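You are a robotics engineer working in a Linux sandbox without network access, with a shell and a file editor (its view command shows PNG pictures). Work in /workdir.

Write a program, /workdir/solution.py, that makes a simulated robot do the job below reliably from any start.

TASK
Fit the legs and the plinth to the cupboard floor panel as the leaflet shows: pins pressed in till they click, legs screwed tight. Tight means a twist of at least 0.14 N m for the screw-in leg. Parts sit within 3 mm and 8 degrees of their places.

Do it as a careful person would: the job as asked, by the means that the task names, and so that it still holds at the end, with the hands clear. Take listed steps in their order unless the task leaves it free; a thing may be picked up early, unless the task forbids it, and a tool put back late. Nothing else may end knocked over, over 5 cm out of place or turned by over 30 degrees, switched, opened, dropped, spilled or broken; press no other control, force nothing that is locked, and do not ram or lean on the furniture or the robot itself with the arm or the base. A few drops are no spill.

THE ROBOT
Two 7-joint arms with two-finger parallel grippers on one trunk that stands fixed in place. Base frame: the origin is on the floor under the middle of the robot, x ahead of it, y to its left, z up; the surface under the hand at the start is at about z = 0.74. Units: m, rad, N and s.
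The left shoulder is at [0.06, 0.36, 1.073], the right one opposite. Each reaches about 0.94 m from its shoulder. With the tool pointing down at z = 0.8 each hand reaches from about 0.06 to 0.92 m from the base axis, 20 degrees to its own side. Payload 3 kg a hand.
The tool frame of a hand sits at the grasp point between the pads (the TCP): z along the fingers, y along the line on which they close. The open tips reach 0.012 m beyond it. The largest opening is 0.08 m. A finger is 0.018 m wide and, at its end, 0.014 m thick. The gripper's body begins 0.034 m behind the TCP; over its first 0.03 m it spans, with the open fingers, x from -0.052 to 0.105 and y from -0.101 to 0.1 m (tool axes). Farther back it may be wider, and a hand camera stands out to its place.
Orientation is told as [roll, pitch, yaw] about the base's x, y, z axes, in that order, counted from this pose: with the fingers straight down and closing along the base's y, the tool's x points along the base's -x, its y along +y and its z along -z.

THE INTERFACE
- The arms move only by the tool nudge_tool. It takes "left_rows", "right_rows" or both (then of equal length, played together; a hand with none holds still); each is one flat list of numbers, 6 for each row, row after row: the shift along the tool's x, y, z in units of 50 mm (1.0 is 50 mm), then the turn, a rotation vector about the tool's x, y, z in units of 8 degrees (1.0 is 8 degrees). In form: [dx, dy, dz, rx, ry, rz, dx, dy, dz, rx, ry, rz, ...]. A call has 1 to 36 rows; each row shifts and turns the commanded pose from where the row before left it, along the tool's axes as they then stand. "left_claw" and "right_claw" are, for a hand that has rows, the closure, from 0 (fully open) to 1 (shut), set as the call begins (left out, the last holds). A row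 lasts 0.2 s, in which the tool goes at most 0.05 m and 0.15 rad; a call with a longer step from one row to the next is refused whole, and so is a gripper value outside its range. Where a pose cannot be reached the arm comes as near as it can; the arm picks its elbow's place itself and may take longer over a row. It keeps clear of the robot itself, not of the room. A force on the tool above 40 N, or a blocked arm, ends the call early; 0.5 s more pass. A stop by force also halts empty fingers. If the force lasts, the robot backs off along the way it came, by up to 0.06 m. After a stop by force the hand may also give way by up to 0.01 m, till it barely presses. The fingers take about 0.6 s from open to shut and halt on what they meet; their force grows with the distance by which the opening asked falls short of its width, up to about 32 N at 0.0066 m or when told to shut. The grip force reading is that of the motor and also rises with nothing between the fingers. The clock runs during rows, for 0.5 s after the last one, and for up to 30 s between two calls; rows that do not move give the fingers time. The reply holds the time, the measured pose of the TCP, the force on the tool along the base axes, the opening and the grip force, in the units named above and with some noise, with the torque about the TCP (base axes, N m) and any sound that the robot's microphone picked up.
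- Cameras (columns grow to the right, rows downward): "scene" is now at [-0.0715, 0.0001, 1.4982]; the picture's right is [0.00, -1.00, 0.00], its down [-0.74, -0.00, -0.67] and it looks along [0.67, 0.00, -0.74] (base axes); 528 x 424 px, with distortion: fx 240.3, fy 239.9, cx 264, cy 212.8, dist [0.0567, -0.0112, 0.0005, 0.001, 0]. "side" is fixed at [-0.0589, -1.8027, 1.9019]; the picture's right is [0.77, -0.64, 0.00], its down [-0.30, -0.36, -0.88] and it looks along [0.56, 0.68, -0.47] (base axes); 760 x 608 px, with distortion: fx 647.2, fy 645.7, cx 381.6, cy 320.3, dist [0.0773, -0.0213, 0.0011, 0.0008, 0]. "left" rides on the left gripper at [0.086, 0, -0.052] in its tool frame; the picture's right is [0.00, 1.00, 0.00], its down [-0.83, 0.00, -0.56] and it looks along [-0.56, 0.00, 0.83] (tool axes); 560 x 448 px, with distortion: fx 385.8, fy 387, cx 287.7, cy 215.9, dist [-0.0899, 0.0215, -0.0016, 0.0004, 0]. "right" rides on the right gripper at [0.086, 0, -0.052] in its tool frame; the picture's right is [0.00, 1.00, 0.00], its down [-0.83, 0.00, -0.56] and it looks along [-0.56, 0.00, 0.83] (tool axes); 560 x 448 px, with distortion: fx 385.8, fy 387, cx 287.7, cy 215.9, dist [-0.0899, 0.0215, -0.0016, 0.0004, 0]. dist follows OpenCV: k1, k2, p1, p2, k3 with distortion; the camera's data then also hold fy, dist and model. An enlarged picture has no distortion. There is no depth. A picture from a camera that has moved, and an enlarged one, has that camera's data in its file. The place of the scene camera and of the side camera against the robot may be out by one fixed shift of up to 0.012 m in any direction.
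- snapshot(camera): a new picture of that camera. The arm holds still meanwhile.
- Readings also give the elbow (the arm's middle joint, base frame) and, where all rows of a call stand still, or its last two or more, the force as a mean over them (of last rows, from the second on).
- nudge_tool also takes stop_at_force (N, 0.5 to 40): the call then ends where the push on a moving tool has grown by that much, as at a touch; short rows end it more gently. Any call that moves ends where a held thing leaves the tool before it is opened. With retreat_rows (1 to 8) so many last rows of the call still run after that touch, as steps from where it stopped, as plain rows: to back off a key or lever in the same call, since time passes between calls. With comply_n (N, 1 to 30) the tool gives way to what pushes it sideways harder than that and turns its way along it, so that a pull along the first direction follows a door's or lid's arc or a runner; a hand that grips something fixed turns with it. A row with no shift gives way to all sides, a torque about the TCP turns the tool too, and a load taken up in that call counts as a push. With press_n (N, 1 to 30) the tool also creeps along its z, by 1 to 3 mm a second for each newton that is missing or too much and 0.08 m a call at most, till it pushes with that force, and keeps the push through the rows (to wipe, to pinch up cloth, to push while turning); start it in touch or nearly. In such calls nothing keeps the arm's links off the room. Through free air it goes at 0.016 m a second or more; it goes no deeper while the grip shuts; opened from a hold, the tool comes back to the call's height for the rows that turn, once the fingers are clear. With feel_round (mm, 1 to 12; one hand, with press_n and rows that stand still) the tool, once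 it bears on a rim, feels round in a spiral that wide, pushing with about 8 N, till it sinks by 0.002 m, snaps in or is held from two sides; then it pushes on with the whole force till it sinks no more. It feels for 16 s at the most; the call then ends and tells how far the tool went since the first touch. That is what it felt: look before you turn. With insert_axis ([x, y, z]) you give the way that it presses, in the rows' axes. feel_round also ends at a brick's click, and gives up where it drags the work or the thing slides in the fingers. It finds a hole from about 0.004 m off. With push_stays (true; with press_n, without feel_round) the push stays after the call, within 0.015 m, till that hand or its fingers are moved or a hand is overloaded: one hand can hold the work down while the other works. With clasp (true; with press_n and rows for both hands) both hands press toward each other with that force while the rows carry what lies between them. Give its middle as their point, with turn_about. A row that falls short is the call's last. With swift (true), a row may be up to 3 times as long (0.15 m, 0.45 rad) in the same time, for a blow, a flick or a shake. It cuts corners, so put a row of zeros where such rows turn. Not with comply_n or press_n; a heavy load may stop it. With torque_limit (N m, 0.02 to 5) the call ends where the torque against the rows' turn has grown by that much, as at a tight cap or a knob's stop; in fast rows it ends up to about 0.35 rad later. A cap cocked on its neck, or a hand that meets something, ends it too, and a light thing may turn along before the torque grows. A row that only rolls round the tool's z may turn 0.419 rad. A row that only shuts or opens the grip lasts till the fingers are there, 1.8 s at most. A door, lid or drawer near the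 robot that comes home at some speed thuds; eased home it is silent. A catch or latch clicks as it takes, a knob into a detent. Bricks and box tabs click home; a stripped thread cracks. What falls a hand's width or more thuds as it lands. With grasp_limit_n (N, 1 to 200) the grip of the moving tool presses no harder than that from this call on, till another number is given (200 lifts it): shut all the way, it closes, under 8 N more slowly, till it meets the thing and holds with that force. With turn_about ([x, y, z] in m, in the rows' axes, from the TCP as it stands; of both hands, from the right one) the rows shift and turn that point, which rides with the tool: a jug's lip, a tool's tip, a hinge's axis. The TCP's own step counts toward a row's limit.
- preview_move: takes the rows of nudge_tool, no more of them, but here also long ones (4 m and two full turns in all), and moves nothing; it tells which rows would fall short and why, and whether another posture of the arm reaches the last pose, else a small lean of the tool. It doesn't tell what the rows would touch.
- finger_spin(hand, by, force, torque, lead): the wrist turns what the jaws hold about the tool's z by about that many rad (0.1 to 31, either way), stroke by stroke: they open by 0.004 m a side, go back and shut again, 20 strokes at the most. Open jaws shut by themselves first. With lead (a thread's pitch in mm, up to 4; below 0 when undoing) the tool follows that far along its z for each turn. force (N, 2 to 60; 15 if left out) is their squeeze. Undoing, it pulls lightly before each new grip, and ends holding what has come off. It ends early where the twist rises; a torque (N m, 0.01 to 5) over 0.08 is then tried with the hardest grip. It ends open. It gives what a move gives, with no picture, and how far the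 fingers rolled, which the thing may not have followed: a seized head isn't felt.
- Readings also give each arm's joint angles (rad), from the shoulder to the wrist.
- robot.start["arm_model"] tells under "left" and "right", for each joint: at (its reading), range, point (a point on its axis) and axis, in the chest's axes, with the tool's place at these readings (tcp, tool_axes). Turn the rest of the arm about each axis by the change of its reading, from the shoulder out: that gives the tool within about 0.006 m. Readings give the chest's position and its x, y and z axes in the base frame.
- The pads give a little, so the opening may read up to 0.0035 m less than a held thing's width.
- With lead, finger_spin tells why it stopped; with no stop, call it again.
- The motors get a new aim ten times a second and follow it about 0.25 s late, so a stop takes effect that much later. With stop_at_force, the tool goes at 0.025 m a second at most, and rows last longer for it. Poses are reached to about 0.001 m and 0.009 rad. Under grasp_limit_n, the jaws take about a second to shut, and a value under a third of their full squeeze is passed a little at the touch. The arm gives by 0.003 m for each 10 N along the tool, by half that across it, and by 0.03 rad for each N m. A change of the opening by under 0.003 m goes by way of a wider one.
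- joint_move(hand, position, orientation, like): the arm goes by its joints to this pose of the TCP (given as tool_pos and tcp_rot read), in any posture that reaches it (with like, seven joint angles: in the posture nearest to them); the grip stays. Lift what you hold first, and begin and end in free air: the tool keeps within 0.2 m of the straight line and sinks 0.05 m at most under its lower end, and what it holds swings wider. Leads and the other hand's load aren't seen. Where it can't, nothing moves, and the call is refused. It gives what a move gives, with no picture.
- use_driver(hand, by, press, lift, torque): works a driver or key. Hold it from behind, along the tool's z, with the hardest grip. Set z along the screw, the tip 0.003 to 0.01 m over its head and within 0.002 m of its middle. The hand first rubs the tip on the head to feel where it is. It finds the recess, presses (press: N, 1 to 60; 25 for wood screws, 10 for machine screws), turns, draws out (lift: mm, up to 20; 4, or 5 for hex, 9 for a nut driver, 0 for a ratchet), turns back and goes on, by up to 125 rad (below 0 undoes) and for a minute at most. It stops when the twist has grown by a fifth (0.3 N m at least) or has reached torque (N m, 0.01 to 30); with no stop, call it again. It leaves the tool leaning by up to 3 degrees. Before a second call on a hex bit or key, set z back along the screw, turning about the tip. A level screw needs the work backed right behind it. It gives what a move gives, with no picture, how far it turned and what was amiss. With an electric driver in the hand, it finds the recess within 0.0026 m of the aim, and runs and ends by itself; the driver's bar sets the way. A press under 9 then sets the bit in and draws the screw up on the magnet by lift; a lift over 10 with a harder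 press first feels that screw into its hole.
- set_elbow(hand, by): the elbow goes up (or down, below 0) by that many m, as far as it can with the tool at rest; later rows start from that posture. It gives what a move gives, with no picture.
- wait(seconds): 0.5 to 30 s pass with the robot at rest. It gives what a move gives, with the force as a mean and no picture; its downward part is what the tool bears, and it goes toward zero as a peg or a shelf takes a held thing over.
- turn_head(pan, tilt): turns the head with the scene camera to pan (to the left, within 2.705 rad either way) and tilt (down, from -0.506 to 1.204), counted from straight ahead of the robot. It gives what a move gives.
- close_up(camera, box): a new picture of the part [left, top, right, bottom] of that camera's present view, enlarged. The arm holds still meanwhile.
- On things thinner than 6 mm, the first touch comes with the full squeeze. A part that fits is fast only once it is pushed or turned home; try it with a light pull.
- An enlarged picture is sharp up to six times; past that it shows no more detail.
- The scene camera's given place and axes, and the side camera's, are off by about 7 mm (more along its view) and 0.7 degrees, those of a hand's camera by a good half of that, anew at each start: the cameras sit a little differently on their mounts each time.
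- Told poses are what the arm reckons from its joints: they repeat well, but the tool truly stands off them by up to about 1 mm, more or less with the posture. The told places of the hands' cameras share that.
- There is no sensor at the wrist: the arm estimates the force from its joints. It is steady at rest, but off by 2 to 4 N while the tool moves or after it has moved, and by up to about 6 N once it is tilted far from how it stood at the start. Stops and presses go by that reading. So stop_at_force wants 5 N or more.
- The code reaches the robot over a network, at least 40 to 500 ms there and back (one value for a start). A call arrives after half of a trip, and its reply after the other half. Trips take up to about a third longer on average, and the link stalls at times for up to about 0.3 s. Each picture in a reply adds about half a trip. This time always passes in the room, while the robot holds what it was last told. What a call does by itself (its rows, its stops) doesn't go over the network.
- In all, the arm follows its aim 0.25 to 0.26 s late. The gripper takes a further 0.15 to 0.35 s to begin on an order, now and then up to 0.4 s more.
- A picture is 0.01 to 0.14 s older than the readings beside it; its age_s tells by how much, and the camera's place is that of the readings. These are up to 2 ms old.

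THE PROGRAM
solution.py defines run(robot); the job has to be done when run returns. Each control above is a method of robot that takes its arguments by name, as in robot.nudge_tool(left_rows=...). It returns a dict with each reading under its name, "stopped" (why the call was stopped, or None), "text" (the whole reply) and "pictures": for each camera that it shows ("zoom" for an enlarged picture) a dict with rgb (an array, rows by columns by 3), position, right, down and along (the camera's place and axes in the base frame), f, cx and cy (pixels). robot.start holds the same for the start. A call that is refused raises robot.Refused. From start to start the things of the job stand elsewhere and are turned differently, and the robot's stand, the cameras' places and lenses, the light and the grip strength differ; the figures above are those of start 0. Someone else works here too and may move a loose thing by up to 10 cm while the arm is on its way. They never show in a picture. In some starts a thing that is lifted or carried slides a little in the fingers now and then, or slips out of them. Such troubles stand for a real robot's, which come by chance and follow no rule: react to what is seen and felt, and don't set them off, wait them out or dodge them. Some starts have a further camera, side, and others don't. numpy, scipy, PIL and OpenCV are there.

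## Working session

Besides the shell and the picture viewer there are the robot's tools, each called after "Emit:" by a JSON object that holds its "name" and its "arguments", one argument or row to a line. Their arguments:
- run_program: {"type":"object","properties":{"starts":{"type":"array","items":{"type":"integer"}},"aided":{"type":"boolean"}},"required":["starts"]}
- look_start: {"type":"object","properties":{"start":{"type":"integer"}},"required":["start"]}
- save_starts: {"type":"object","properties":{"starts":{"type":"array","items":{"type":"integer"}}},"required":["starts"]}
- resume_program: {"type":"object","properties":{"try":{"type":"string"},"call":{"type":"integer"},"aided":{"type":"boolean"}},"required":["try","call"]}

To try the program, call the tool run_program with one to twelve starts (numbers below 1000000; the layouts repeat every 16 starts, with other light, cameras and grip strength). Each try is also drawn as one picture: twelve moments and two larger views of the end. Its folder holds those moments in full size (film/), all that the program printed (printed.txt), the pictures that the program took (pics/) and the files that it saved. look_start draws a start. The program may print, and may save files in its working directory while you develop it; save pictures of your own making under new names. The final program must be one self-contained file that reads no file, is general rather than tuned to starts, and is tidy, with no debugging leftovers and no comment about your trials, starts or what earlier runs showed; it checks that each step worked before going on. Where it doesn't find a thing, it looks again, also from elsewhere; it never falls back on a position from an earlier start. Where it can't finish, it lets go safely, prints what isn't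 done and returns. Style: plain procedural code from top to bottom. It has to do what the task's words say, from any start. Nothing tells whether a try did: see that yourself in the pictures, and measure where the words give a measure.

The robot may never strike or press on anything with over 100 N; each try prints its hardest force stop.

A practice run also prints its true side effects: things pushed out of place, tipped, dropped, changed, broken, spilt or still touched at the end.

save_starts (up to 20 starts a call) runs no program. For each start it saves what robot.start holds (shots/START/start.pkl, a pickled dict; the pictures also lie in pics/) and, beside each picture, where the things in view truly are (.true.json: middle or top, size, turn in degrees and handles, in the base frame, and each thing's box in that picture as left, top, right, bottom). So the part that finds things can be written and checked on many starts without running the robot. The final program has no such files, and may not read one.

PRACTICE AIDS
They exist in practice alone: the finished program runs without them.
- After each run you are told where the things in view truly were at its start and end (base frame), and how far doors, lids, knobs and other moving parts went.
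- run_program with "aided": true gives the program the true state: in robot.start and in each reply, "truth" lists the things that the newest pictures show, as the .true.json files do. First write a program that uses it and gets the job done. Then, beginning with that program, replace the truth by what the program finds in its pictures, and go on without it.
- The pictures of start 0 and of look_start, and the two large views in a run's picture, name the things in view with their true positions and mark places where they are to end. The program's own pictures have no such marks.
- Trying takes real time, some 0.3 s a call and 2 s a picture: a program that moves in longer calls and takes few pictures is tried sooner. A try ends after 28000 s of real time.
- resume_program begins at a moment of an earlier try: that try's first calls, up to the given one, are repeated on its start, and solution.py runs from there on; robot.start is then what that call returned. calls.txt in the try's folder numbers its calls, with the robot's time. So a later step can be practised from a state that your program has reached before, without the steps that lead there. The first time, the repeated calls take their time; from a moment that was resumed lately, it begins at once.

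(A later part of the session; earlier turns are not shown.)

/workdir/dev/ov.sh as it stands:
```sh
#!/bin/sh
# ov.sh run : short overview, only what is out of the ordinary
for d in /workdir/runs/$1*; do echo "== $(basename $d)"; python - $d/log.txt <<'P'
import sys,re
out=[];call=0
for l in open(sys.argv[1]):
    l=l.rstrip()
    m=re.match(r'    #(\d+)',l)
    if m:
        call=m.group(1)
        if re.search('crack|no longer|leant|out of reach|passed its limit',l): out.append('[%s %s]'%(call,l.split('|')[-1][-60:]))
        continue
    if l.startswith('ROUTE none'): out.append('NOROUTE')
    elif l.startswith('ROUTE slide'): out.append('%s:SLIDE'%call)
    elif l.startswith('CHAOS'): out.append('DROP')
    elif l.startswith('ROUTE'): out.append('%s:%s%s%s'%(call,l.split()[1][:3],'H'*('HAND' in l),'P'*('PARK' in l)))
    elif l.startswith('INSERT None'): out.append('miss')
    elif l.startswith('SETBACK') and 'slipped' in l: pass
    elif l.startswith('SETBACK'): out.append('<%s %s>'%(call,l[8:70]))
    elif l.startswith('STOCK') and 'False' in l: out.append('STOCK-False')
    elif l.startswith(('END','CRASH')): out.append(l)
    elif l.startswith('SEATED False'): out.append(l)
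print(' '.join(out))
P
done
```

```bash
cd /workdir; cat src/g_find.py src/j_survey.py
```

```text
# ---------------------------------------------------------------- finding parts by their colour and outline

WINDOW = 96
COMPASS = np.array([[np.cos(a), np.sin(a)] for a in spread(0, 2 * np.pi, np.pi / 10)], np.float32)


def colour_mask(tones, colour):
    """Where a picture, scaled so that the panel's white is 1, has that colour."""
    value = tones.mean(axis=2)
    r, g, b = (tones / (value[..., None] + 0.04)).transpose(2, 0, 1)
    plain = (g - (r + b) / 2 < 0.08) & (r - b < 0.16 + 0.6 * np.maximum(0.5 - value, 0)) | (value < 0.09)
    mask = {"dark": plain & (value < 0.55), "grey": plain & (value < 0.8), "orange": r - g > 0.47,
            "oak": (r - g > 0.1) & (r - b > 0.25) & (g - b < 1.43 * (r - g)),
            "green": (g - (r + b) / 2 > 0.08) & (r - g < -0.05)}[colour]
    return cv2.medianBlur(mask.astype(np.uint8), 3)


def window_mask(view, grid, colour):
    """The colour's mask at a grid of pixels; against the white panel, a part is told from its shadow anew."""
    tones = sample(view.tones, grid) / view.arm.white
    mask, value = colour_mask(tones, colour), tones.mean(axis=2)
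    panel = ranges([(Record(solids=PANEL.solids, cuts=[]), np.eye(4))], view, grid[1::3, 1::3])
    panel = cv2.resize(panel, mask.shape[::-1], interpolation=cv2.INTER_NEAREST) < 9
    if colour == "dark" and panel.mean() > 0.2:
        shade = np.clip(200 * np.sqrt(value), 0, 255).astype(np.uint8)
        mask[panel & (shade > max(cv2.threshold(shade[panel], 0, 1, cv2.THRESH_OTSU)[0], 105))] = 0
    if colour == "grey" and panel.mean() > 0.1:
        warmth = cv2.blur((tones[..., 0] - tones[..., 2]) / (value + 0.04), (3, 3))
        mask[panel & (warmth > np.median(warmth[panel]) - 0.035) & (value > 0.3)] = 0
    return mask


def pixel_grid(columns, rows):
    return np.stack(np.meshgrid(np.arange(columns), np.arange(rows)), -1)


def signed_gap(mask):
    """Each pixel's distance from the mask's border; below 0 inside."""
    gap = cv2.distanceTransform(1 - mask, cv2.DIST_L2, 3) - cv2.distanceTransform(mask, cv2.DIST_L2, 3)
    return np.clip(gap - 0.5 * np.sign(gap), -200, 200)


def ranges(scene, view, uv):
    """How deep in the view the rays through these pixels first meet one of the shapes."""
    rays = np.c_[(uv.reshape(-1, 2) - view.centre) / view.f, np.ones(uv.size // 2)]
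    depth = np.full(len(rays), 9.0)
    for shape, T in scene:
        eye = inverse(T) @ view.camera
        start, ways = eye[None, :3, 3], rays @ eye[:3, :3].T
        cuts = [ray_span(c, start, ways) for c in shape.cuts]
        for s in shape.solids:
            enter, leave = ray_span(s, start, ways)
            through = leave - enter - sum(np.maximum(np.minimum(leave, b) - np.maximum(enter, a), 0) for a, b in cuts)
            depth = np.where((through > 0.2 * MM) & (enter > 0), np.minimum(depth, enter), depth)
    return depth.reshape(uv.shape[:-1])


def centre_of(thing):
    return carry(thing.pose, thing.kind.middle)


def screens_near(things, place, reach):
    return [(t.kind, t.pose) for t in things if np.linalg.norm(centre_of(t) - place) < t.kind.radius + reach + 0.05]


def windows_on(place, span, colour, views, things, count=6):
    """Cut-outs round a place from the views that show it best, with the colour's border and what is in the way."""
    windows, screens = [], screens_near(things, place, span)
    for view in views:
        q = carry(inverse(view.camera), place)
        if q[2] < 0.02 or not in_frame(view, to_pixels(view, q), -0.5 * span * view.f / q[2]):
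            continue
        pitch = 2 * span * view.f / q[2] / WINDOW
        corner = to_pixels(view, q) - pitch * WINDOW / 2
        grid = corner + pitch * pixel_grid(WINDOW, WINDOW)
        coarse = grid[1::3, 1::3]
        blind = ~in_frame(view, coarse) | (ranges(screens + [(view.fingers, view.tool)], view, coarse) < 9)
        depth = np.where(ndimage.binary_dilation(blind), 0, ranges([(JIG, np.eye(4))], view, coarse))
        gap = cv2.GaussianBlur(signed_gap(window_mask(view, grid, colour)), (0, 0), 0.7)
        maps = np.dstack([gap, *np.gradient(gap)[::-1], np.kron(depth, np.ones((3, 3)))]).astype(np.float32)
        worth = (depth[8:-8, 8:-8] > q[2]).mean() / np.sqrt(max(pitch, 1) / pitch)
        windows.append(Record(view=view, f=view.f / pitch, centre=(view.centre - corner) / pitch,
                              maps=maps, grid=coarse, worth=worth))
    return sorted((w for w in windows if w.worth > 0.03), key=lambda w: -w.worth)[:count]


def outline_terms(kind, poses, windows):
    """For many poses: how far the outermost points lie off the colour's border, which of them show, and the slopes."""
    gaps, shown, slopes = [], [], []
    for w in windows:
        seen_as = (inverse(w.view.camera) @ poses).astype(np.float32)
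        q = kind.corners @ seen_as[:, :3, :3].transpose(0, 2, 1) + seen_as[:, None, :3, 3]
        q[..., 2] = np.maximum(q[..., 2], 0.03)
        outermost = (COMPASS @ (q[..., :2] / q[..., 2:]).transpose(0, 2, 1)).argmax(axis=2)
        q = np.take_along_axis(q, outermost[..., None], axis=1)
        found = sample(w.maps, to_pixels(w, q))
        normal = unit(found[..., 1:3] + 0.2 * COMPASS)
        slope = w.f / q[..., 2:] * np.dstack([normal, -(normal * q[..., :2]).sum(axis=2) / q[..., 2]])
        own = slope @ seen_as[:, :3, :3]
        gaps.append(found[..., 0])
        shown.append(q[..., 2] < found[..., 3] + 3 * MM)
        slopes.append(np.dstack([own, np.cross(kind.corners[outermost] - kind.middle, own)]))
    return np.hstack(gaps), np.hstack(shown), np.hstack(slopes)


def outline_match(gaps, shown, width=1.5):
    """The share of the outline that lies on the colour's border; what is hidden counts a little against it."""
    met = (shown * np.exp(-0.5 * (gaps / width) ** 2)).sum(axis=1) - (shown & (gaps > 3 * width)).sum(axis=1)
    return met / (shown.sum(axis=1) + 0.3 * (~shown).sum(axis=1) + 3)


def buried(kind, poses, rock):
    """What it costs poses that they reach into something solid."""
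    return 0.3 * np.clip(sunk(rock, poses, kind.skin[::len(kind.skin) // 100]) / (5 * MM) - 0.6, 0, 1)


def fit_outlines(kind, poses, windows, rock):
    """Move many rough poses till their outlines lie on the colour's border; gives the best unlike ones."""
    damping = np.diag(1 / np.r_[[0.12 * kind.radius] * 3, [0.14] * 3] ** 2)
    for width in (10, 8, 7, 6, 5, 4, 4, 3, 3, 2.5, 2, 2, 2, 1.5, 1.5):
        gaps, shown, slopes = outline_terms(kind, poses, windows)
        keep = np.argsort(buried(kind, poses, rock) - outline_match(gaps, shown, width))
        keep = keep[:max(int(len(poses) * (0.75 if width < 7 else 1)), 24)]
        poses, gaps, shown, slopes = poses[keep], gaps[keep], shown[keep], slopes[keep]
        weight = shown / (1 + (gaps / width) ** 2) ** np.where(gaps > 0, 0.7, 2) / width ** 2
        weighted = slopes.transpose(0, 2, 1) * weight[:, None]
        step = -np.linalg.solve(weighted.astype(float) @ slopes + damping, weighted @ gaps[..., None])[..., 0]
        middles = (poses[:, :3, :3] @ (kind.middle + step[:, :3])[..., None])[..., 0] + poses[:, :3, 3]
        poses[:, :3, :3] = poses[:, :3, :3] @ Rotation.from_rotvec(step[:, 3:]).as_matrix()
        poses[:, :3, 3] = middles - poses[:, :3, :3] @ kind.middle
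    match = outline_match(*outline_terms(kind, poses, windows)[:2]) - buried(kind, poses, rock)
    best = []
    for i in np.argsort(-match):
        if match[i] > max(match.max() - 0.12, 0.25) and all(mismatch(kind, poses[i], T)[1] > 20 * DEG for T in best):
            best.append(poses[i])
    return best[:3]


def mismatch(kind, A, B):
    """The distance and the angle between two poses of a part, leaving out a round part's turn about its axis."""
    return np.linalg.norm(A[:3, 3] - B[:3, 3]), angle_between(A[:3, 2], B[:3, 2]) if kind.round else pose_gap(A, B)[1]


def likeness(kind, T, windows):
    """By how much the part's colour fills its outline more than the rim round it, and how much of it is shown."""
    inside, around, whole = [], [], 0
    for w in windows:
        own, gap, depth = ranges([(kind.body, T)], w.view, w.grid), w.maps[1::3, 1::3, 0], w.maps[1::3, 1::3, 3]
        covered = own < 9
        rim = ndimage.binary_dilation(covered, iterations=2) & ~covered
        inside.append(gap[covered & (own < depth + 2 * MM)] < 1)
        around.append(gap[rim & (depth > 0)] < -1)
        whole += covered.sum()
    inside, around = np.concatenate(inside), np.concatenate(around)
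    return inside.sum() / (len(inside) + 1) - 1.5 * around.sum() / (len(around) + 1), len(inside) / (whole + 1)


def lug_darkness(T, views):
    """From -1 to 1: how dark the views are where the plinth's lugs would show."""
    votes = [0.0]
    for view in views:
        lugs = np.array([[10, y, 33] for y in (105, -105)]) * MM
        uv = project(view, carry(T, lugs))
        nearest = ranges([(PLINTH.body, T), (view.fingers, view.tool)], view, uv)
        shown = in_frame(view, uv) & (nearest > carry(inverse(view.camera) @ T, lugs)[:, 2])
        patches = sample(view.tones, np.tile(uv, (3, 1, 1)).repeat(3, axis=1)) / view.arm.white
        votes += list(2.0 * colour_mask(patches, "dark")[1, 1::3][shown] - 1)
    return np.mean(votes)


def sighting(kind, T, windows, things, rock):
    """A part as the windows show it near that pose: fitted to the edges, with a grade (1 at best)."""
    screens = screens_near(things, carry(T, kind.middle), kind.radius) + [(JIG, np.eye(4))]
    T, edges = fit_pose(kind, T, [w.view for w in windows], (2.5, 1.5, 1, 0.7), screens)
    outline = float(outline_match(*outline_terms(kind, T[None], windows)[:2])[0])
    alike, shown = likeness(kind, T, windows)
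    grade = 0.3 * outline + 0.3 * edges + 0.4 * alike * min(shown / 0.2, 1) - buried(kind, T[None], rock)[0]
    grade += 0.03 * (T[2, 2] > 0.995) + (0.1 * lug_darkness(T, [w.view for w in windows]) if kind is PLINTH else 0)
    return Record(kind=kind, pose=T, grade=grade, fitted=False, spots=[])


def best_sighting(kind, cores, views, things, rock, hints=()):
    """The best of all poses that have the part's core at one of these places, and of the hinted ones."""
    pick, core, best = np.random.default_rng(0), np.array(kind.core[:3]) * MM, []
    for _ in range(3):
        middle = np.mean(cores, axis=0)
        windows = windows_on(middle, max(1.6 * kind.radius, 40 * MM), kind.colour, views, things)
        if not windows:
            break
        if kind is PLINTH and len(cores) > 2:
            along = np.linalg.svd(cores[:, :2] - middle[:2], full_matrices=False)[2][0]
            hints = [pose(middle) @ turn(2, np.arctan2(along[0], -along[1])) @ pose(-core)]
        starts = [[pose(pick.choice(cores) - R @ core, R) for R in kind.turns], hints,
                  [pose(middle - R @ core, R) for R in kind.turns if R[2, 2] > 0.99]]
        poses = [T for some in starts if len(some) for T in fit_outlines(kind, np.array(some), windows, rock)]
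        poses += [shifted(upright(T), carry(T, core) - carry(upright(T), core)) for T in poses if 0.5 < T[2, 2] < 0.998]
        if kind is PLINTH:
            poses += [T @ pose([-16 * MM, 0, 0]) @ turn(2, np.pi) for T in poses]
        poses = [T for k, T in enumerate(poses)
                 if not any(np.all(np.less(mismatch(kind, T, S), (1 * MM, 0.04))) for S in poses[:k])] + list(hints)
        floor = best[0].grade + 0.02 if best else 0.3
        best = sorted((sighting(kind, T, windows, things, rock) for T in poses), key=lambda t: -t.grade)[:1]
        if not best or not floor < best[0].grade < (1 if kind is PLINTH else 0.75):
            break
        cores, hints = [carry(best[0].pose, core)], [best[0].pose]
    return best


def core_places(kinds, views, things, floor, area):
    """Places in the area where all views allow a ball of the kinds' colour as big as a core; the likeliest first."""
    cell, colour, ball = kinds[0].cell, kinds[0].colour, kinds[0].core[3] * MM
    ticks = [np.arange(a, b, cell, dtype=np.float32) for a, b in zip(area.lo, area.hi)]
    points = np.stack(np.meshgrid(*ticks, indexing="ij"), -1).reshape(-1, 3)
    above = points[:, 2] - floor.take(cells(points))
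    alive = np.flatnonzero((above > kinds[0].rests[0] * MM) & (above < kinds[0].rests[1] * MM))
    doubt, votes = np.full(len(points), 9.0), np.full(len(points), 0.3)
    doubt[alive] = 0.25
    for view in views:
        mask = window_mask(view, pixel_grid(*view.rgb.shape[1::-1]), colour)
        gap = signed_gap(cv2.morphologyEx(mask, cv2.MORPH_CLOSE, np.ones((5, 5))))
        coarse = np.stack(np.meshgrid(*[np.arange(2, n + 4, 4) for n in gap.shape[::-1]]), -1)
        solid = np.minimum(ndimage.minimum_filter(ranges([(view.fingers, view.tool)], view, coarse), 5),
                           ranges([(JIG, np.eye(4))] + [(t.kind, t.pose) for t in things], view, coarse))
        q = carry(inverse(view.camera).astype(np.float32), points[alive])
        uv = to_pixels(view, q)
        inside = in_frame(view, uv)
        (u, v), depth = (uv[inside] + 0.5).astype(int).T, q[inside, 2]
        clear = depth < solid[v // 4, u // 4]
        shown = alive[inside][clear]
        doubt[shown] += np.clip((gap[v, u] * depth / view.f + ball) / (1.5 * cell), 0, 1)[clear]
        votes[shown] += 1
        alive = alive[doubt[alive] < 3]
    doubt = np.where(doubt < 3, doubt / votes, 1).reshape([len(t) for t in ticks])
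    crowded = ndimage.uniform_filter((doubt < 0.3) * 1.0, int(3 * kinds[0].radius / cell))
    rank = (ndimage.uniform_filter(doubt, 3) + 3 * crowded).ravel()
    chosen = np.flatnonzero(doubt < 0.3)
    return points[chosen[np.argsort(rank[chosen])]].astype(float)


def find_parts(world, kinds, views, area=WORK_AREA):
    """Parts of these kinds (all of one colour) that the views show in the area and that are not known yet."""
    things, found = world.things, []
    wanted = {k.name: k.count - sum(t.kind is k for t in things) for k in kinds}
    floor = np.minimum(heights_with(world, things), np.where(world.ground > 10 * MM, -1, 35 * MM))
    places = core_places(kinds, views, things, floor, area)
    for t in things:
        places = places[shape_gap(t.kind.body, carry(inverse(t.pose), places)) > 2 * MM]
    support, rock = widened(floor, 12 * MM), bedrock(things)
    for _ in range(30):
        if not len(places) or all(sum(t.kind is k and t.grade > 0.6 for t in found) >= wanted[k.name] for k in kinds):
            break
        spent = np.linalg.norm(places - places[0], axis=1) < 0.6 * kinds[0].radius
        cores = places[spent]
        for _ in range(4 if kinds[0] is PLINTH else 0):
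            cores = places[np.linalg.norm(places - cores.mean(axis=0), axis=1) < PLINTH.radius]
        seen = [t for k in kinds for t in best_sighting(k, cores, views, things + found, rock)]
        best = max((t for t in seen if sunk(support, t.pose[None], t.kind.corners)[0] > -8 * MM),
                   key=lambda t: t.grade, default=None)
        if best and best.grade > (0.6 if best.kind is PLINTH else 0.45):
            found.append(best)
            spent |= shape_gap(best.kind, carry(inverse(best.pose), places)) < 12 * MM
        places = places[~spent]
    found.sort(key=lambda t: -t.grade)
    return found


# ---------------------------------------------------------------- keeping track of the parts

def find_bench(world):
    """Look for the panel on the table in front of the robot; it gives the bench frame."""
    for x, y in ((0.6, 0.05), (0.6, 0.25), (0.6, -0.15), (0.45, 0.05), (0.72, 0.05)):
        for arm in world.arms:
            arm.bench = pose([x, y, 0.74 - TABLE])
        for view in look(world, world.arms[:1], np.zeros(3), 0.42, -100 * DEG, 0):
            T, fit = locate_panel(view, 0.0)
            if fit > 0.6:
                for arm in world.arms:
                    arm.bench = arm.bench @ T
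                return
    raise Setback("the panel isn't to be seen")


def survey(world, twist=0):
    """Views of the whole bench; each hand takes the panel and its own side, from all round."""
    views = []
    for arm, side in zip(world.arms, (1, -1)):
        stations = [(0, 40 * side, 420, -100 * side, 0)]
        stations += [(-40 * side, 0, 310, yaw, 34) for yaw in (-160, -90, 0, 90)[::side]]
        stations += [(-130, 0, 330, 0, 0) if side > 0 else (210, 0, 330, -160, 0)]
        stations += [(150, 260 * side, 330, yaw, 22) for yaw in (-150, -30, 90)]
        stations += [(-100, 260 * side, 330, yaw, 22) for yaw in (90, -30, -150)]
        for x, y, distance, yaw, lean in stations:
            views += look(world, [arm], np.array([x, y, 0]) * MM, distance * MM, yaw * DEG + twist, lean * DEG)
    return views


def missing(world, kind):
    return kind.count - sum(t.kind is kind for t in world.things)


def take_stock(world, views, area=WORK_AREA):
    """Add the missing parts that these views show. Tells whether all are known now."""
    for kinds in ([PLINTH], [LEG, SOCKET], [CLIP], [PIN]):
        found = find_parts(world, kinds, views, area) if views and any(missing(world, k) for k in kinds) else []
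        for kind in kinds:
            world.things += [t for t in found if t.kind is kind][:missing(world, kind)]
    world.ghosts = [g for g in world.ghosts if missing(world, g.kind) and not any(
        t.kind is g.kind and np.linalg.norm(centre_of(t) - centre_of(g)) < t.kind.radius for t in world.things)]
    return not any(missing(world, kind) for kind in KINDS)


def forget(world, thing, dropped=False):
    """Strike a part off the list, and note where to look for it; till it is found, the hands keep off its old place."""
    world.things = [t for t in world.things if t is not thing]
    world.ghosts += [] if dropped else [thing]
    world.trails.append(thing)


def believed(world, thing):
    """Whether the part has been missed at its place before and was found there all the same: it just shows badly."""
    return any(np.linalg.norm(centre_of(thing) - place) < 4 * MM for place in world.missed)


def review(world, views):
    """Forget the loose parts that near views should show, but don't."""
    for thing in [t for t in world.things if not t.fitted and all(t is not arm.held for arm in world.arms)]:
        place, others = centre_of(thing), [t for t in world.things if t is not thing]
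        near = [v for v in views if np.linalg.norm(v.camera[:3, 3] - place) < 0.4]
        windows = windows_on(place, max(1.6 * thing.kind.radius, 40 * MM), thing.kind.colour, near, others)
        alike, shown = likeness(thing.kind, thing.pose, windows) if windows else (0, 0)
        if shown > 0.5 and alike < 0.3 and not believed(world, thing):
            world.missed.append(place)
            forget(world, thing)


def search(world):
    """Look from several sides for the parts that have been lost sight of."""
    while world.trails:
        place, views = np.clip(centre_of(world.trails[0]), WORK_AREA.lo, WORK_AREA.hi) * [1, 1, 0], []
        reach = 0.12 + world.trails[0].kind.radius
        area = Record(lo=np.maximum(place - reach, WORK_AREA.lo), hi=np.minimum(place + reach, WORK_AREA.hi))
        for ways in (((-150, 22), (-30, 22), (90, 22)), ((30, 34), (-90, 5), (150, 34))):
            for yaw, lean in ways:
                views += look(world, world.arms, place, 0.15 + reach, yaw * DEG, lean * DEG)
            review(world, views)
            if take_stock(world, views, area):
                world.trails = []
                return
        world.trails = [t for t in world.trails[1:] if missing(world, t.kind)]


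def refit(world, thing, T, views, frame, spreads, reaches=(4, 2.5, 1.5, 1, 0.7)):
    """The part's pose in fresh views, near where it is thought to be, and a grade for how well it shows there."""
    kind, viewers = thing.kind, [v.arm for v in views]
    others = [t for t in world.things if t is not thing]
    others += [Record(kind=hand_shape(a.opening), pose=tool_of(a)) for a in world.arms
               if not a.resting and any(a is not viewer for viewer in viewers)]
    screens = screens_near(others, carry(T, kind.middle), kind.radius) + [(JIG, np.eye(4))]
    T, edges = fit_pose(kind, T, views, reaches, screens, firmness(T, frame, spreads))
    windows = windows_on(carry(T, kind.middle), max(1.6 * kind.radius, 30 * MM), kind.colour, views[-1:], others)
    alike, shown = likeness(kind, T, windows) if windows else (0, 0)
    weight = min(shown / 0.3, 1)
    return T, max((edges + weight * alike) / (1 + weight), 0 if kind is PIN else edges - 0.12)


def best_fit(fits, favour):
    """The pose with the best grade; the first is the expected one, and is favoured by that much."""
    return max([(fits[0][0], fits[0][1] + favour)] + fits[1:], key=lambda fit: fit[1])


def confirm(world, thing, T, views):
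    """Note the part's exact pose from fresh views; if it isn't there, it has to be looked for."""
    spreads = (3, 3, 0.7, 0.5, 0.5, 5) if T[2, 2] > 0.999 else (3, 3, 1.5, 2, 2, 5)
    T, grade = refit(world, thing, T, views, pose(carry(T, thing.kind.middle)), spreads)
    if grade < (0.4 if believed(world, thing) else 0.5):
        world.missed.append(centre_of(thing))
        forget(world, thing)
        raise Setback("a %s isn't where it was" % thing.kind.name)
    thing.pose = T
    return T
```

```bash
cd /workdir; cat src/e_parts.py src/i_move.py; cat dev/trace.py
```

```text
# ---------------------------------------------------------------- the parts, the bench and the hand
# The bench frame lies on the panel's top, in the middle of its holes: x away from the robot, y to its left.

def orientations(steepest, step, yaws):
    """Rotations that lean the z axis by up to that much in all directions, each with so many turns about it."""
    rings = [(lean, spread(0, 2 * np.pi, step * DEG / max(np.sin(lean), 0.01)))
             for lean in np.arange(0, steepest + 1, step) * DEG]
    return np.array([(turn(2, way) @ turn(1, lean) @ turn(2, yaw - way))[:3, :3] for lean, ways in rings
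                     for way in ways for yaw in np.arange(yaws) * 2 * np.pi / yaws])


def make_kind(name, count, solids, cuts, spacing, fittings=(), **facts):
    """A kind of part. core: a ball inside it (x, y, z, radius in mm). turns: how it may lie."""
    kind, body = make_shape(solids + list(fittings), cuts, spacing, spacing), make_shape(solids, cuts, spacing, 10)
    corners = body.edges[ConvexHull(body.edges).vertices].astype(np.float32)
    vars(kind).update(facts, name=name, count=count, body=body, corners=thinned(corners, 100))
    return kind


SOCKET = make_kind(
    "socket", 4, [rod(27.8, 0, 4.3), rod(19, 4.3, 32), rod(19, 32, 33, top_radius=18), rod(7, -12, 0),
                  block(20, 46.6, -10.8, 10.8, 0, 4.3), block(17, 25.6, -4.5, 4.5, 1, 15.4)],
    [rod(13.5, 8, 33), rod(4.5, 0, 4.3, 37)], 2.0,
    colour="dark", core=(0, 0, 16, 14), rests=(8, 36), cell=4 * MM, turns=orientations(180, 36, 9), round=False,
    entry=12 * MM, thread=0, push=14)
PIN = make_kind(
    "pin", 4, [rod(7, 0, 11.5), rod(3.85, -15.1, 0), rod(2.95, -16, -15.1, top_radius=3.85)], [], 1.0,
    colour="orange", core=(0, 0, 5.8, 3), rests=(-10, 28), cell=2.5 * MM, turns=orientations(180, 22.5, 1), round=True,
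    entry=16 * MM, thread=0, push=26)
CLIP = make_kind(
    "clip", 2, [rod(23.7, 0, 13.2), block(-46, -21, -8.9, 8.9, 0, 13.2)],
    [rod(19.65, 0, 13.2), rod(4.25, 0, 13.2, -38), block(15, 30, -5.1, 5.1, 0, 13.2)], 2.0,
    colour="grey", core=(-27, 0, 6.6, 3), rests=(0, 20), cell=3 * MM, turns=orientations(25, 25, 16), round=False,
    entry=28.5 * MM, thread=0, push=8)
LEG = make_kind(
    "leg", 4, [rod(27.3, 56, 64.5), rod(27.3, 64.5, 66.5, top_radius=25.8), rod(15.9, 2, 56), rod(17.3, 0, 2),
               rod(11.9, -19.5, 0), rod(10.5, -21.5, -19.5, top_radius=11.9)], [rod(19.3, 66, 66.5)], 2.5,
    colour="dark", core=(0, 0, 35, 13), rests=(4, 62), cell=4 * MM, turns=orientations(180, 18, 1), round=True,
    entry=21.5 * MM, thread=12.6 * MM, push=6)
PLINTH = make_kind(
    "plinth", 1, [block(-16, 0, -147.2, 147.2, 0, 98)], [], 4.0,
    [s for y in (105, -105) for s in (block(0, 2, y - 12, y + 12, 22, 52), block(0, 17.5, y - 7, y + 7, 22, 33),
                                      rod(3.2, 10.5, 22, 11.7, y))],
    colour="oak", core=(-8, 0, 60, 5), rests=(45, 70), cell=6 * MM, turns=orientations(0, 15, 72), round=False,
    entry=7.2 * MM, thread=0, push=14)

SOCKET_HOLES = [(x, y) for x in (61.5, -61.5) for y in (105, -105)]
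PIN_HOLES = [(x, y) for x in (24.5, -24.5) for y in (105, -105)]
PANEL = make_shape([block(-136.5, 103.5, -150, 150, -18, 0)],
                   [rod(7.5, -18, 0, *at) for at in SOCKET_HOLES] + [rod(3.9, -18, 0, *at) for at in PIN_HOLES],
                   edge_spacing=6, skin_spacing=20)

# What is fixed round the panel: the three racks, the clamps and the blocks that steady the plinth.
TABLE = -18 * MM
SOCKET_RACK = block(-166.5, 38.5, 183, 340, -18, -2)
JIG = Record(cuts=[], solids=PANEL.solids + [
    SOCKET_RACK, block(-166.5, -6.5, -335, -190, -18, 8),
    block(23.5, 123.5, -290, -190, -18, -2), block(-9.5, 10.5, 141, 162, -18, 4), block(-9.5, 10.5, -162, -141, -18, 4),
    block(225, 420, -420, -151, -18, -12)
] + [block(x, x + 11, y - 12, y + 12, -18, -6) for x in (126, 157) for y in (60, -60)])
RACK_HOLES = ([rod(8.3, -18, 8, x, y) for x in (-126.5, -18.5) for y in (218, 305)]
              + [rod(13, -18, 8, x, y) for x in (-131.5, -41.5) for y in (-218, -305)]
              + [rod(4.5, -18, 8, x, y) for x in (48.5, 98.5) for y in (-215, -265)])
WORK_AREA = block(-212, 290, -440, 372, -18, 125)
CLUTTER = block(-168, 125, -570, -388, -18, 12)
OVERHANGS = [block(40, 480, 445, 600, -18, 272), block(272, 420, -490, -100, -18, 243)]


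def finger_blocks(opening):
    """Both fingers in the tool's frame."""
    o = opening / 2 / MM
    return [block(-x, x, *sorted((side * (o + inner), side * (o + outer))), z0, z1) for side in (1, -1)
            for x, inner, outer, z0, z1 in ((9, 0, 14, -7, 12), (10, 4, 20, -16, -7), (10.5, 8, 26, -36, -16))]


HAND_BODY = [block(-24, 24, -104, 104, -60, -33), block(-33, 33, -104, 104, -100, -60),
             block(-54, 0, -25, 25, -100, -42), block(58, 107, -21, 21, -85, -33), block(28, 97, -12, 12, -125, -68)]
WRIST = [rod(50, -130, -85), rod(72, -260, -130)]
BODY_CLOUD = np.vstack([make_shape(HAND_BODY, skin_spacing=10).skin, make_shape(WRIST, skin_spacing=17).skin])
FINGER_CLOUD = make_shape(finger_blocks(0)[:3], skin_spacing=4.7).skin

# The forearm's underside: balls, placed from the wrist toward the elbow and toward the arm's inner side.
FOREARM = np.array([(0, -5), (0, 40), (0, 80), (70, 0), (70, 75), (150, 0), (150, 60), (230, 0)]) * MM
BALL = 58 * MM * np.array([(turn(2, way) @ turn(1, lean))[:3, 2] for lean, count in ((2.85, 4), (2.35, 10), (1.7, 12))
                           for way in spread(0, 2 * np.pi, 2 * np.pi / count)])


def finger_cloud(opening):
    finger = FINGER_CLOUD + [0, opening / 2, 0]
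    return np.vstack([finger, finger * [1, -1, 1]])


def hand_cloud(opening):
    return np.vstack([finger_cloud(opening), BODY_CLOUD])


def hand_shape(opening):
    return Record(solids=finger_blocks(opening) + HAND_BODY + WRIST, cuts=[], middle=np.zeros(3), radius=0.25)


# ---------------------------------------------------------------- moving about and looking (bench frame)

class Setback(Exception):
    """A step didn't work out; the things concerned have to be looked at again."""


def tool_of(arm):
    return inverse(arm.bench) @ arm.tool


def aim_of(arm):
    return inverse(arm.bench) @ arm.aim


def slipped(arm):
    return arm.held and arm.opening < arm.width - 4 * MM


def drive(arm, path, opening, **options):
    reply = follow(arm, path, None if opening is None else 1 - opening / 0.08, **options)
    if slipped(arm):
        raise Setback("a %s has slipped out of the %s hand" % (arm.held.kind.name, arm.hand))
    return reply


def move(arm, stops, step=0.045, opening=None, **options):
    return drive(arm, reach_path(arm, [arm.bench @ T for T in stops], step), opening, **options)


def stay(arm, rows=1, opening=None, **options):
    return drive(arm, [arm.aim] * rows, opening, **options)


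def correct_aim(arm):
    """At rest and without a load, the tool shows how far the reckoned aim has drifted."""
    distance, angle = pose_gap(arm.aim, arm.tool)
    share = 1 if distance > 1.5 * MM or angle > 0.015 else 0.4
    arm.aim = arm.aim @ step_pose(share * pose_step(inverse(arm.aim) @ arm.tool))


def glide(arm, stops, step=0.045, opening=None, **options):
    """A move through free air that ends at rest."""
    reply = move(arm, list(stops) + [stops[-1]], step, opening, **options)
    correct_aim(arm)
    if reply["stopped"]:
        raise Setback("the %s hand was stopped on its way: %s" % (arm.hand, reply["stopped"]))


def settle(arm, target):
    """Go the last short way to a pose, and make up for what is left over."""
    for _ in range(4):
        glide(arm, [target], 0.02)
        distance, angle = pose_gap(tool_of(arm), target)
        if distance < 0.6 * MM and angle < 0.009:
            break


def forearms(arm, joints):
    """For many sets of joint angles: points on the underside of the forearm."""
    _, places, axes = forward(arm, joints)
    inward = -np.sign(arm.points[0, 1] * arm.axes[5, 1]) * axes[:, 5]
    centres = places[:, None, 4] + FOREARM @ np.stack([unit(places[:, 3] - places[:, 4]), inward], axis=1)
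    return (carry(inverse(arm.bench), centres)[:, :, None] + BALL).reshape(len(joints), -1, 3).astype(np.float32)


def postures(arm, tools):
    """For many tool poses: how easy they are for the arm, and where its forearm is."""
    joints, ease = solve_joints(arm, arm.bench @ tools)
    return ease, forearms(arm, joints)


def ease_of(arm, tools, heights):
    """How easy these poses are for the arm; below 0 they are too hard, or the forearm would touch something."""
    ease, forearm = postures(arm, tools)
    return np.where((heights.take(cells(forearm)) > forearm[..., 2]).any(axis=1), -1, ease)


def obstacles(world, arm, margin):
    """The heights that this hand has to clear: the parts, and the other hand if it holds one."""
    hands = [Record(kind=Record(skin=hand_cloud(a.opening)), pose=tool_of(a))
             for a in world.arms if a is not arm and a.held]
    heights = heights_with(world, [t for t in world.things if t is not arm.held] + world.ghosts + hands)
    return np.maximum(widened(np.where(world.ground > 20 * MM, np.float32(0), heights), margin), world.ground - margin)


def way_across(arm, target, heights, cloud):
    """The lowest clear way to a place over the target: straight, or else turning the hand over the panel."""
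    here, ways = aim_of(arm), []
    for level in min(here[2, 3], target[2, 3]) + np.arange(0, 0.32, 0.025):
        ends = [shifted(T, UP * max(level - T[2, 3], 0)) for T in (here, target)]
        inward = [pose(np.r_[np.clip(T[:2, 3], [-0.3, -0.3], [0.09, 0.24]), T[2, 3]], T[:3, :3]) for T in ends]
        for between in ([], inward, [swung(T, UP, -UP) for T in inward]):
            stops = [ends[0], *between, ends[1]]
            path = reach_path(Record(**{**vars(arm), "aim": arm.bench @ ends[0]}), arm.bench @ np.array(stops), 0.02)
            path = inverse(arm.bench) @ np.array(path)
            fault = max(sunk(heights, path, cloud).max() + 12 * MM, 0)
            ease = [-1] if fault else ease_of(arm, path, heights)
            if min(ease) > np.clip(min(ease[0], ease[-1]), -0.1, 0.1) - 0.08:
                return stops
            ways.append((fault - 10 * MM * min(ease), stops))
    return min(ways, key=lambda way: way[0])[1]


def wound_up(arm):
    """Whether the arm has drifted out of its usual posture, with the elbow swung out or a joint flipped over."""
    usual = solve_joints(arm, arm.tool[None])[0][0]
    elbows = forward(arm, np.array([usual, arm.joints]))[1][:, 3]
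    flipped = abs(usual - arm.joints)[[0, 4]].max() > 1.5
    return flipped or np.linalg.norm(elbows[0] - elbows[1]) > (0.2 if arm.held else 0.1)


def unwind(arm):
    """Bring the arm back into its usual posture, high over the bench."""
    glide(arm, [shifted(aim_of(arm), (0.34 - aim_of(arm)[2, 3]) * UP)])
    place = [0.58, 0.25 if arm.hand == "left" else -0.25, 1.12]
    usual = solve_joints(arm, (pose(place) @ DOWNWARD)[None])[0][0].tolist()
    try:
        take_readings(arm, arm.robot.joint_move(hand=arm.hand, position=place, orientation=[0, 0, 0], like=usual))
    except arm.robot.Refused:
        take_readings(arm, arm.robot.set_elbow(hand=arm.hand, by=0.3))
    arm.aim = arm.tool


def travel(world, arm, target, opening=None):
    """Take the hand, with what it holds, up, across and down to a pose; the other hand makes room if it is empty."""
    for other in world.arms:
        if other is not arm and not other.resting and not other.held:
            rest(world, other)
    arm.resting = False
    cross(world, arm, target, opening)


def cross(world, arm, target, opening=None):
    """Go to a pose by a way that clears the known things, and a leg wherever it may have been put."""
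    heights = np.maximum(obstacles(world, arm, 12 * MM), np.float32(65 * MM))
    cloud = hand_cloud(max(arm.opening, opening or 0))
    if arm.held:
        cloud = np.vstack([cloud, carry(arm.grip, arm.held.kind.skin[::5])])
    correct_aim(arm)
    for attempt in range(3):
        if attempt == 2 or wound_up(arm):
            unwind(arm)
        glide(arm, way_across(arm, target, heights, cloud) + [target], opening=opening)
        distance, angle = pose_gap(tool_of(arm), target)
        if distance < 4 * MM and angle < 0.04:
            return
    raise Setback("the %s hand doesn't reach its aim" % arm.hand)


def rest(world, arm):
    """Put the hand away, high at its own side."""
    cross(world, arm, inverse(arm.bench) @ pose([0.35, 0.42 if arm.hand == "left" else -0.42, 1.05]) @ DOWNWARD)
    arm.resting = True


def picture(arm, place=None, size=None):
    """A picture from the hand's camera without distortion: the whole view, or a part of that size round a place."""
    rows, columns = arm.picture["rgb"].shape[:2]
    box = np.array([0, 0, columns, rows], float)
    if place is not None:
        q = carry(inverse(tool_of(arm) @ arm.lens @ arm.mount), place)
        half = box[2:] / 2 * np.clip(arm.picture["f"] * size / max(q[2], 0.03) / rows, 1 / 6, 1)
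        middle = arm.picture["f"] * q[:2] / max(q[2], 0.03) + [arm.picture["cx"], arm.picture["cy"]]
        middle = np.clip(middle, half, box[2:] - half)
        box = np.r_[middle - half, middle + half]
    zoom = arm.robot.close_up(camera=arm.hand, box=[float(b) for b in box])["pictures"]["zoom"]
    note_tool(arm, told_camera(zoom) @ inverse(arm.lens))
    return make_view(arm, zoom)


def look(world, arms, place, distance, yaw, lean):
    """A whole view of a place, from as near to that side (yaw) and that lean from the vertical as an arm can."""
    ways = [(abs(dy) + 2 * abs(dl), turn(2, yaw + dy) @ turn(1, 34 * DEG - lean - dl) @ DOWNWARD)
            for dy in np.arange(-12, 12) * 15 * DEG for dl in np.arange(-1, 4) * 9 * DEG]
    choices = []
    for arm in arms:
        tools = np.array([shifted(T, place - carry(T @ arm.lens, distance * UP)) for _, T in ways])
        heights = widened(obstacles(world, arm, 12 * MM), 10 * MM)
        sight = carry(arm.lens, np.linspace(0, 0.55 * distance, 12)[:, None] * UP)
        clear = sunk(heights, tools, np.vstack([hand_cloud(0.08), sight])) < -20 * MM
        good = clear & (ease_of(arm, tools, heights) > 0.12)
        choices += [(ways[i][0] + 0.5 * arm.resting, arm, tools[i]) for i in np.flatnonzero(good)]
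    if not choices:
        return []
    _, arm, tool = min(choices, key=lambda c: c[0])
    travel(world, arm, tool, opening=0.08)
    return [picture(arm)]




# ================================================================ development tracing
import pickle, time, os, io, traceback
np.set_printoptions(precision=1, suppress=True, linewidth=220)
OUT = open('log.txt', 'w'); STATE = Record(calls=0, world=None, robot=None, t0=time.time(), pics=0, step=0, last=None)
os.makedirs('dbg', exist_ok=True)
def say(*a): print(*a, file=OUT, flush=True)
def P(T): return '(%.1f,%.1f,%.1f t%.1f y%.1f)' % (*(T[:3, 3] * 1000), angle_between(abs(T[2, 2]) * UP + T[:3, 2] * [1, 1, 0], UP) / DEG, heading(T) / DEG)
def D(A, B): return str(pose_step(inverse(A) @ B) / np.repeat([MM, DEG], 3))
def JT(arm, r, hand):
    q = np.array(r[hand + '_joint angles']); u = solve_joints(arm, told_tool(r, hand)[None])[0][0]; f = forearms(arm, np.array([q, u]))
    return 'J%s low %.0f/%.0f' % (np.array2string(q, precision=2), *(f[..., 2].min(axis=1) * 1000))
class Proxy:
    def __init__(s, robot): s.r = robot; s.start = robot.start; s.Refused = robot.Refused
    def __getattr__(s, name):
        def call(**kw):
            r = getattr(s.r, name)(**kw); STATE.calls += 1; STATE.last = r
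            if name == 'close_up': return r
            hand = kw.get('hand') or ('left' if 'left_rows' in kw else 'right')
            odd = [l[:200] for l in r['text'].split('\n') if l and not l.startswith(('left_', 'right_', 'chest', 'head ', 'time', 'truth', 'left joints', 'right joints'))]
            opts = {k.replace(hand + '_', ''): (len(v) // 6 if 'rows' in k else round(v, 2) if isinstance(v, float) else v) for k, v in kw.items() if k not in ('hand', 'insert_axis')}
            w = STATE.world; arm = w and w.arms[hand == 'right']
            where = P(inverse(arm.bench) @ told_tool(r, hand)) if arm else ''
            say('    #%d %.0fs' % (STATE.calls, r['time']), hand[0], name[:6], ' '.join('%s=%s' % kv for kv in opts.items()), where, 'F', np.array(r[hand + '_wrist_force']), 'o%.1f' % (r[hand + '_opening'] * 1000), ' | '.join(odd), JT(arm, r, hand) if arm and (name != 'nudge_tool' and name != 'wait' or 'reach' in r['text'] or told_tool(r, hand)[2, 2] > -0.9) else '')
            return r
        return call
class Pk(pickle.Pickler):
    def persistent_id(s, o):
        if isinstance(o, Proxy): return 'robot'
        if isinstance(o, Record) and any(o is k for k in KINDS): return o.name
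        for i, g in enumerate(g for _, gs in GOALS for g in gs):
            if o is g: return str(i)
        if isinstance(o, dict) and STATE.world and o is STATE.world.grasps: return 'grasps'
class Uk(pickle.Unpickler):
    def persistent_load(s, n): return [g for _, gs in GOALS for g in gs][int(n)] if n.isdigit() else STATE.robot if n == 'robot' else grasp_tables() if n == 'grasps' else {k.name: k for k in KINDS}[n]
def draw(v, items, name):
    im = (255 * (v.rgb[..., ::-1] / 255.) ** (1 / 1.4)).astype(np.uint8)
    for n, (shape, T) in enumerate(items):
        p, w = visible_edges(shape, (inverse(T) @ v.camera)[:3, 3])
        for u in project(v, carry(T, p)):
            if 0 <= u[0] < im.shape[1] - 2 and 0 <= u[1] < im.shape[0] - 2: im[int(u[1] + .5):int(u[1] + 2.5), int(u[0] + .5):int(u[0] + 2.5)] = [(0, 255, 255), (255, 0, 255)][n]
    cv2.imwrite('dbg/%s.jpg' % name, im)
def wrap(name, before=None, after=None):
    f = globals()[name]
    def g(*a, **k):
        if before: before(*a, **k)
        r = f(*a, **k)
        if after: after(r, *a, **k)
        return r
    globals()[name] = g
def a_refit(r, world, thing, T, views, frame, spreads, *x):
    if thing.fitted and T is not thing.pose and mismatch(thing.kind, T, thing.pose)[1] > 0.01: return
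    say('  refit', thing.kind.name, 'grade %.2f' % r[1], P(r[0]), 'moved', pose_step(inverse(frame) @ r[0] @ inverse(T) @ frame) / np.repeat([MM, DEG], 3))
    for i, v in list(enumerate(views))[-2:]:
        if not hasattr(v, 'tag'): v.tag = '%03d_%s%d' % (STATE.calls, thing.kind.name, i)
        if r[1] > getattr(v, 'best', -9) or thing is not v.arm.held: v.best = r[1]; draw(v, [(thing.kind, r[0])], v.tag)
    if r[1] < 0.6:
        with open('dbg/%03d_refit.pkl' % STATE.calls, 'wb') as f: Pk(f).dump((world, thing, T, [Record(**{**vars(v), 'tones': None}) for v in views], frame, spreads))
wrap('refit', None, a_refit)
def a_route(r, world, things, goals, spare=()):
    if len(spare): return
    if r is None: return say('ROUTE none', [(t.kind.name, P(t.pose)) for t in things])
    if r.sliding: return say('ROUTE slide', r.thing.kind.name, P(r.thing.pose), r.stands[0][0].hand, P(r.stands[0][1]), '->', P(r.stands[1][1]), 'cpu %.0f' % time.process_time())
    G = world.grasps[r.thing.kind.name]
    say('ROUTE', r.thing.kind.name, P(r.thing.pose), r.arm.hand, 'c%.1f' % r.cost, 'tool', P(r.start @ G.approach[r.grasp]), 'mis%d w%d' % (angle_between(-G.tool[r.grasp][:3, 2], UP) / DEG, G.width[r.grasp] * 1000), 'HAND' * (r.meeting is not None), 'PARK' * (r.goal is None), '->', P(r.target), 'real %.0f cpu %.0f' % (time.time() - STATE.t0, time.process_time()))
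wrap('next_route', None, a_route)
def b_adv(world, kind, goals):
    with open('dbg/state%03d.pkl' % STATE.calls, 'wb') as f: Pk(f).dump(world)
    say('STATE', STATE.calls)
wrap('advance', b_adv)
wrap('find_bench', lambda w: setattr(STATE, 'world', w))
wrap('calibrate', None, lambda r, arm, v: say('CAL', arm.hand, round(r, 2), pose_step(arm.mount) * 1000, P(arm.bench)))
wrap('take_stock', None, lambda r, w, *a: say('STOCK', r, ' '.join('%s%s%.2f' % (t.kind.name[:2], P(t.pose), t.grade) for t in w.things if not t.fitted and not hasattr(t, 'told') and not setattr(t, 'told', 1))))
wrap('forget', lambda w, t, *a, **k: say('FORGET', t.kind.name, P(t.pose)))
wrap('measure_grip', None, lambda r, w, arm, *a, **k: say('  grip', pose_step(arm.grip @ DOWNWARD)[:3] * 1000, 'axis', arm.grip[:3, 2] * 100))
wrap('line_up', None, lambda r, w, arm, T: say('  lineup mouth', P(r[0]), 'seat', P(r[1])))
wrap('insert', None, lambda r, w, arm, T, a: say('INSERT', r))
wrap('press', None, lambda r, arm, *a, **k: arm.held and say('  held at', P(arm.held.pose)))
wrap('seated', None, lambda r, kind, T, goal: say('SEATED', r, kind.name, D(goal, T)))
wrap('unwind', lambda arm: say('UNWIND', arm.hand, arm.joints))
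def a_screw(r, world, arm, target):
    say('SCREWED', r)
    if not r or not os.path.exists('/workdir/dev/twist') or hasattr(STATE, 'twisted'): return
    STATE.twisted = 1
    tq = lambda r: np.array(r[arm.hand + '_wrist_torque'])[2]
    stay(arm, 3, 0); r = take_readings(arm, arm.robot.wait(seconds=1)); say('TWIST before %.3f' % tq(r), P(tool_of(arm)))
    t0 = tq(r)
    for k in range(12):
        r = follow(arm, [arm.aim @ turn(2, 0.25 * DEG)] * 3); say('TWIST %d %.3f' % (k, tq(r) - t0), P(tool_of(arm)), 'aim', P(aim_of(arm)))
        if abs(tq(r) - t0) > 0.2: break
    stay(arm, 3, 0.07)
wrap('screw_tight', None, a_screw)
_init = Setback.__init__
Setback.__init__ = lambda s, *a: (say('SETBACK', *a), Exception.__init__(s, *a))[1]
if os.path.exists('/workdir/dev/chaos'):
    RNG = np.random.default_rng(); STATE.drops = 0; _glide = glide; CH = eval(open('/workdir/dev/chaos').read())
    def glide(arm, stops, step=0.045, opening=None, **options):
        if arm.held and len(stops) > 2 and STATE.drops < CH['n'] and RNG.random() < CH[arm.held.kind.name]:
            path = reach_path(arm, [arm.bench @ T for T in stops], step); k = int(RNG.integers(1, len(path))); STATE.drops += 1
            follow(arm, path[:k]); say('CHAOS', arm.held.kind.name, P(arm.held.pose))
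            follow(arm, (path[k:] + [path[-1]] * 3)[:3], claw=1 - (arm.width + 0.006) / 0.08); stay(arm, 1, 0)
        return _glide(arm, stops, step, opening, **options)
_run = run
def run(robot):
    STATE.robot = Proxy(robot)
    try:
        if 'arm_model' in robot.start and robot.start['time'] < 0.5: _run(STATE.robot)
        else:
            path = open('/workdir/dev/resume.txt').read().strip()
            STATE.world = world = Uk(open(path, 'rb')).load(); STATE.calls = int(path[-7:-4])
            vars(world).setdefault('ready', True); vars(world).setdefault('missed', []); vars(world).setdefault('ghosts', [])
            if os.path.exists('/workdir/dev/extra.py'): exec(open('/workdir/dev/extra.py').read(), globals(), dict(world=world))
            else:
                assemble(world)
                for arm in world.arms: withdraw(world, arm)
    except Exception:
        say('CRASH', traceback.format_exc()); print('CRASH')
    say('END real %.0f cpu %.0f calls %d' % (time.time() - STATE.t0, time.process_time(), STATE.calls))
```

```bash
cd /workdir; dev/ov.sh 032
```

```text
== 032_start2
52:soc 75:soc 99:soc DROP 122:soc 147:soc 172:pin 197:pin 223:pin DROP 247:pinH 293:pliP 315:pin 338:cli 365:cli DROP 394:cli 418:leg DROP 445:leg DROP 469:leg 502:leg 526:leg DROP 552:legH <554 a leg isn't where it was> 564:legP <566 something has been moved> STOCK-False STOCK-False 581:SLIDE <589 a leg lay where no hand could take it> STOCK-False STOCK-False 605:SLIDE <611 a leg lay where no hand could take it> STOCK-False STOCK-False NOROUTE STOCK-False NOROUTE STOCK-False NOROUTE STOCK-False END real 2355 cpu 494 calls 801
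== 032_start3
51:soc 74:soc DROP 97:soc 123:soc 145:soc 170:pin 197:pin 222:pinP 242:pin 269:pliP 294:pin DROP 325:pin 350:pliP 369:cli DROP 393:cliP 413:cli 438:cliP DROP 461:pliP 481:cli <492 the left hand got no hold of a clip> 500:cli <509 the left hand got no hold of a clip> 517:cli 545:leg 575:leg 603:leg 626:leg DROP 651:leg 674:pliP 695:pli miss END real 1973 cpu 241 calls 742
== 032_start4
55:soc 80:soc 99:soc DROP 124:soc 151:soc 177:socH DROP 221:socP DROP 245:socP 264:socH DROP STOCK-False STOCK-False NOROUTE 375:socP 393:soc 416:pin 441:pin 463:pliP 485:pin DROP 510:pinH DROP 555:pinH DROP 604:pinH 655:pinP 679:pinH 723:cli 745:cli 768:leg 803:leg 830:leg 863:leg 892:pli END real 2478 cpu 346 calls 934
== 032_start5
53:soc 78:soc 103:soc 136:legP 161:soc 188:pin 212:pin 240:pin 264:pinP 285:pinH 328:cli DROP 353:cli 379:cli DROP 404:cliP 423:cli DROP 449:cli 475:leg 500:leg 527:leg 554:leg 581:pli END real 1738 cpu 185 calls 615
== 032_start6
53:soc 79:soc 105:soc DROP 134:soc 160:legHP 181:legHP DROP 207:soc 232:pin 261:pliP 281:pin 303:pin 325:pin 350:cli 372:pliP 393:legP <398 a leg isn't where it was> 408:legP 429:legHP 475:cli 501:leg DROP 524:leg DROP 550:leg DROP STOCK-False STOCK-False 588:leg 623:legH [656 w 1 J[ 2.69 -0.22 -1.83  2.18  1.01  0.06 -2.02] low 391/404] DROP 670:leg 696:legP 716:leg DROP 740:legH DROP 769:legP DROP STOCK-False STOCK-False 802:pliP 821:legP STOCK-False STOCK-False 850:legP 869:leg miss miss NOROUTE [931 ad) J[-0.45  1.66  2.51  1.68 -1.52  2.63 -3.64] low 427/592] [932 ad) J[-0.65  1.72  2.3   1.88 -1.46  2.44 -3.64] low 375/521] STOCK-False 984:legP <986 something has been moved> STOCK-False STOCK-False 1001:legP 1023:leg NOROUTE STOCK-False NOROUTE STOCK-False END real 3284 cpu 540 calls 1175
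== 032_start7
52:soc DROP 77:soc 99:soc 127:soc 151:soc 171:socP 189:soc DROP 214:socH DROP 240:soc 265:pin 290:pin 314:legP 331:pin DROP 356:pliP 378:pin DROP 407:pliP 426:cliP DROP 455:pinH 500:SLIDE <506 a pin lay where no hand could take it> 514:pinP 536:pinH DROP 559:cliP 579:pinH DROP 604:pinH 648:cli DROP 671:cli 699:cli miss miss miss <739 a clip doesn't go into its place> [745 one J[-0.14  0.77  0.48  2.12  0.1  -0.11 -0.52] low 113/147] <745 the left hand was stopped on its way: stopped in row 2 (left h> [748 one J[-0.07  0.72  0.43  2.11  0.1  -0.1  -0.44] low 130/155] <748 the left hand was stopped on its way: stopped in row 9 (left h> [751 one J[-0.09  0.72  0.44  2.1   0.09 -0.07 -0.44] low 132/157] <751 the left hand was stopped on its way: stopped in row 8 (left h> [754 one J[-0.09  0.72  0.44  2.11  0.07 -0.09 -0.43] low 129/156] <754 the left hand was stopped on its way: stopped in row 8 (left h> [757 one J[-0.09  0.72  0.44  2.11  0.07 -0.09 -0.42] low 129/155] <757 the left hand was stopped on its way: stopped in row 8 (left h> [758 one J[-0.09  0.72  0.43  2.11  0.06 -0.1  -0.41] low 129/155] <758 the left hand was stopped on its way: stopped in row 7 (left h> END real 1802 cpu 277 calls 763
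== 032_start8
55:soc 84:soc <86 something has been moved> 95:soc 118:soc 141:soc 166:pin 189:pin 211:pin 241:pinP 263:pin 284:cli 313:cliP DROP 339:cli DROP 362:cli DROP 391:cliP <393 a clip isn't where it was> 403:cliP <405 a clip isn't where it was> 416:cliP <418 a clip isn't where it was> END real 1117 cpu 215 calls 421
== 032_start9
55:soc DROP 80:soc 102:soc 124:soc 151:legP 175:legP 197:soc DROP 220:soc 244:pin 266:pin DROP 291:pin 315:pin 342:pinP 361:pin 384:cli 407:pliP 425:cli 452:leg <454 something has been moved> 464:leg 484:leg 512:leg STOCK-False STOCK-False STOCK-False STOCK-False 552:pliP 576:legP STOCK-False STOCK-False 604:legP DROP STOCK-False STOCK-False 635:legP <637 a leg isn't where it was> STOCK-False STOCK-False 653:legP 672:leg DROP STOCK-False STOCK-False 705:leg 732:SLIDE <738 a leg lay where no hand could take it> STOCK-False STOCK-False 753:legH NOROUTE STOCK-False NOROUTE STOCK-False NOROUTE STOCK-False END real 2443 cpu 406 calls 968
```

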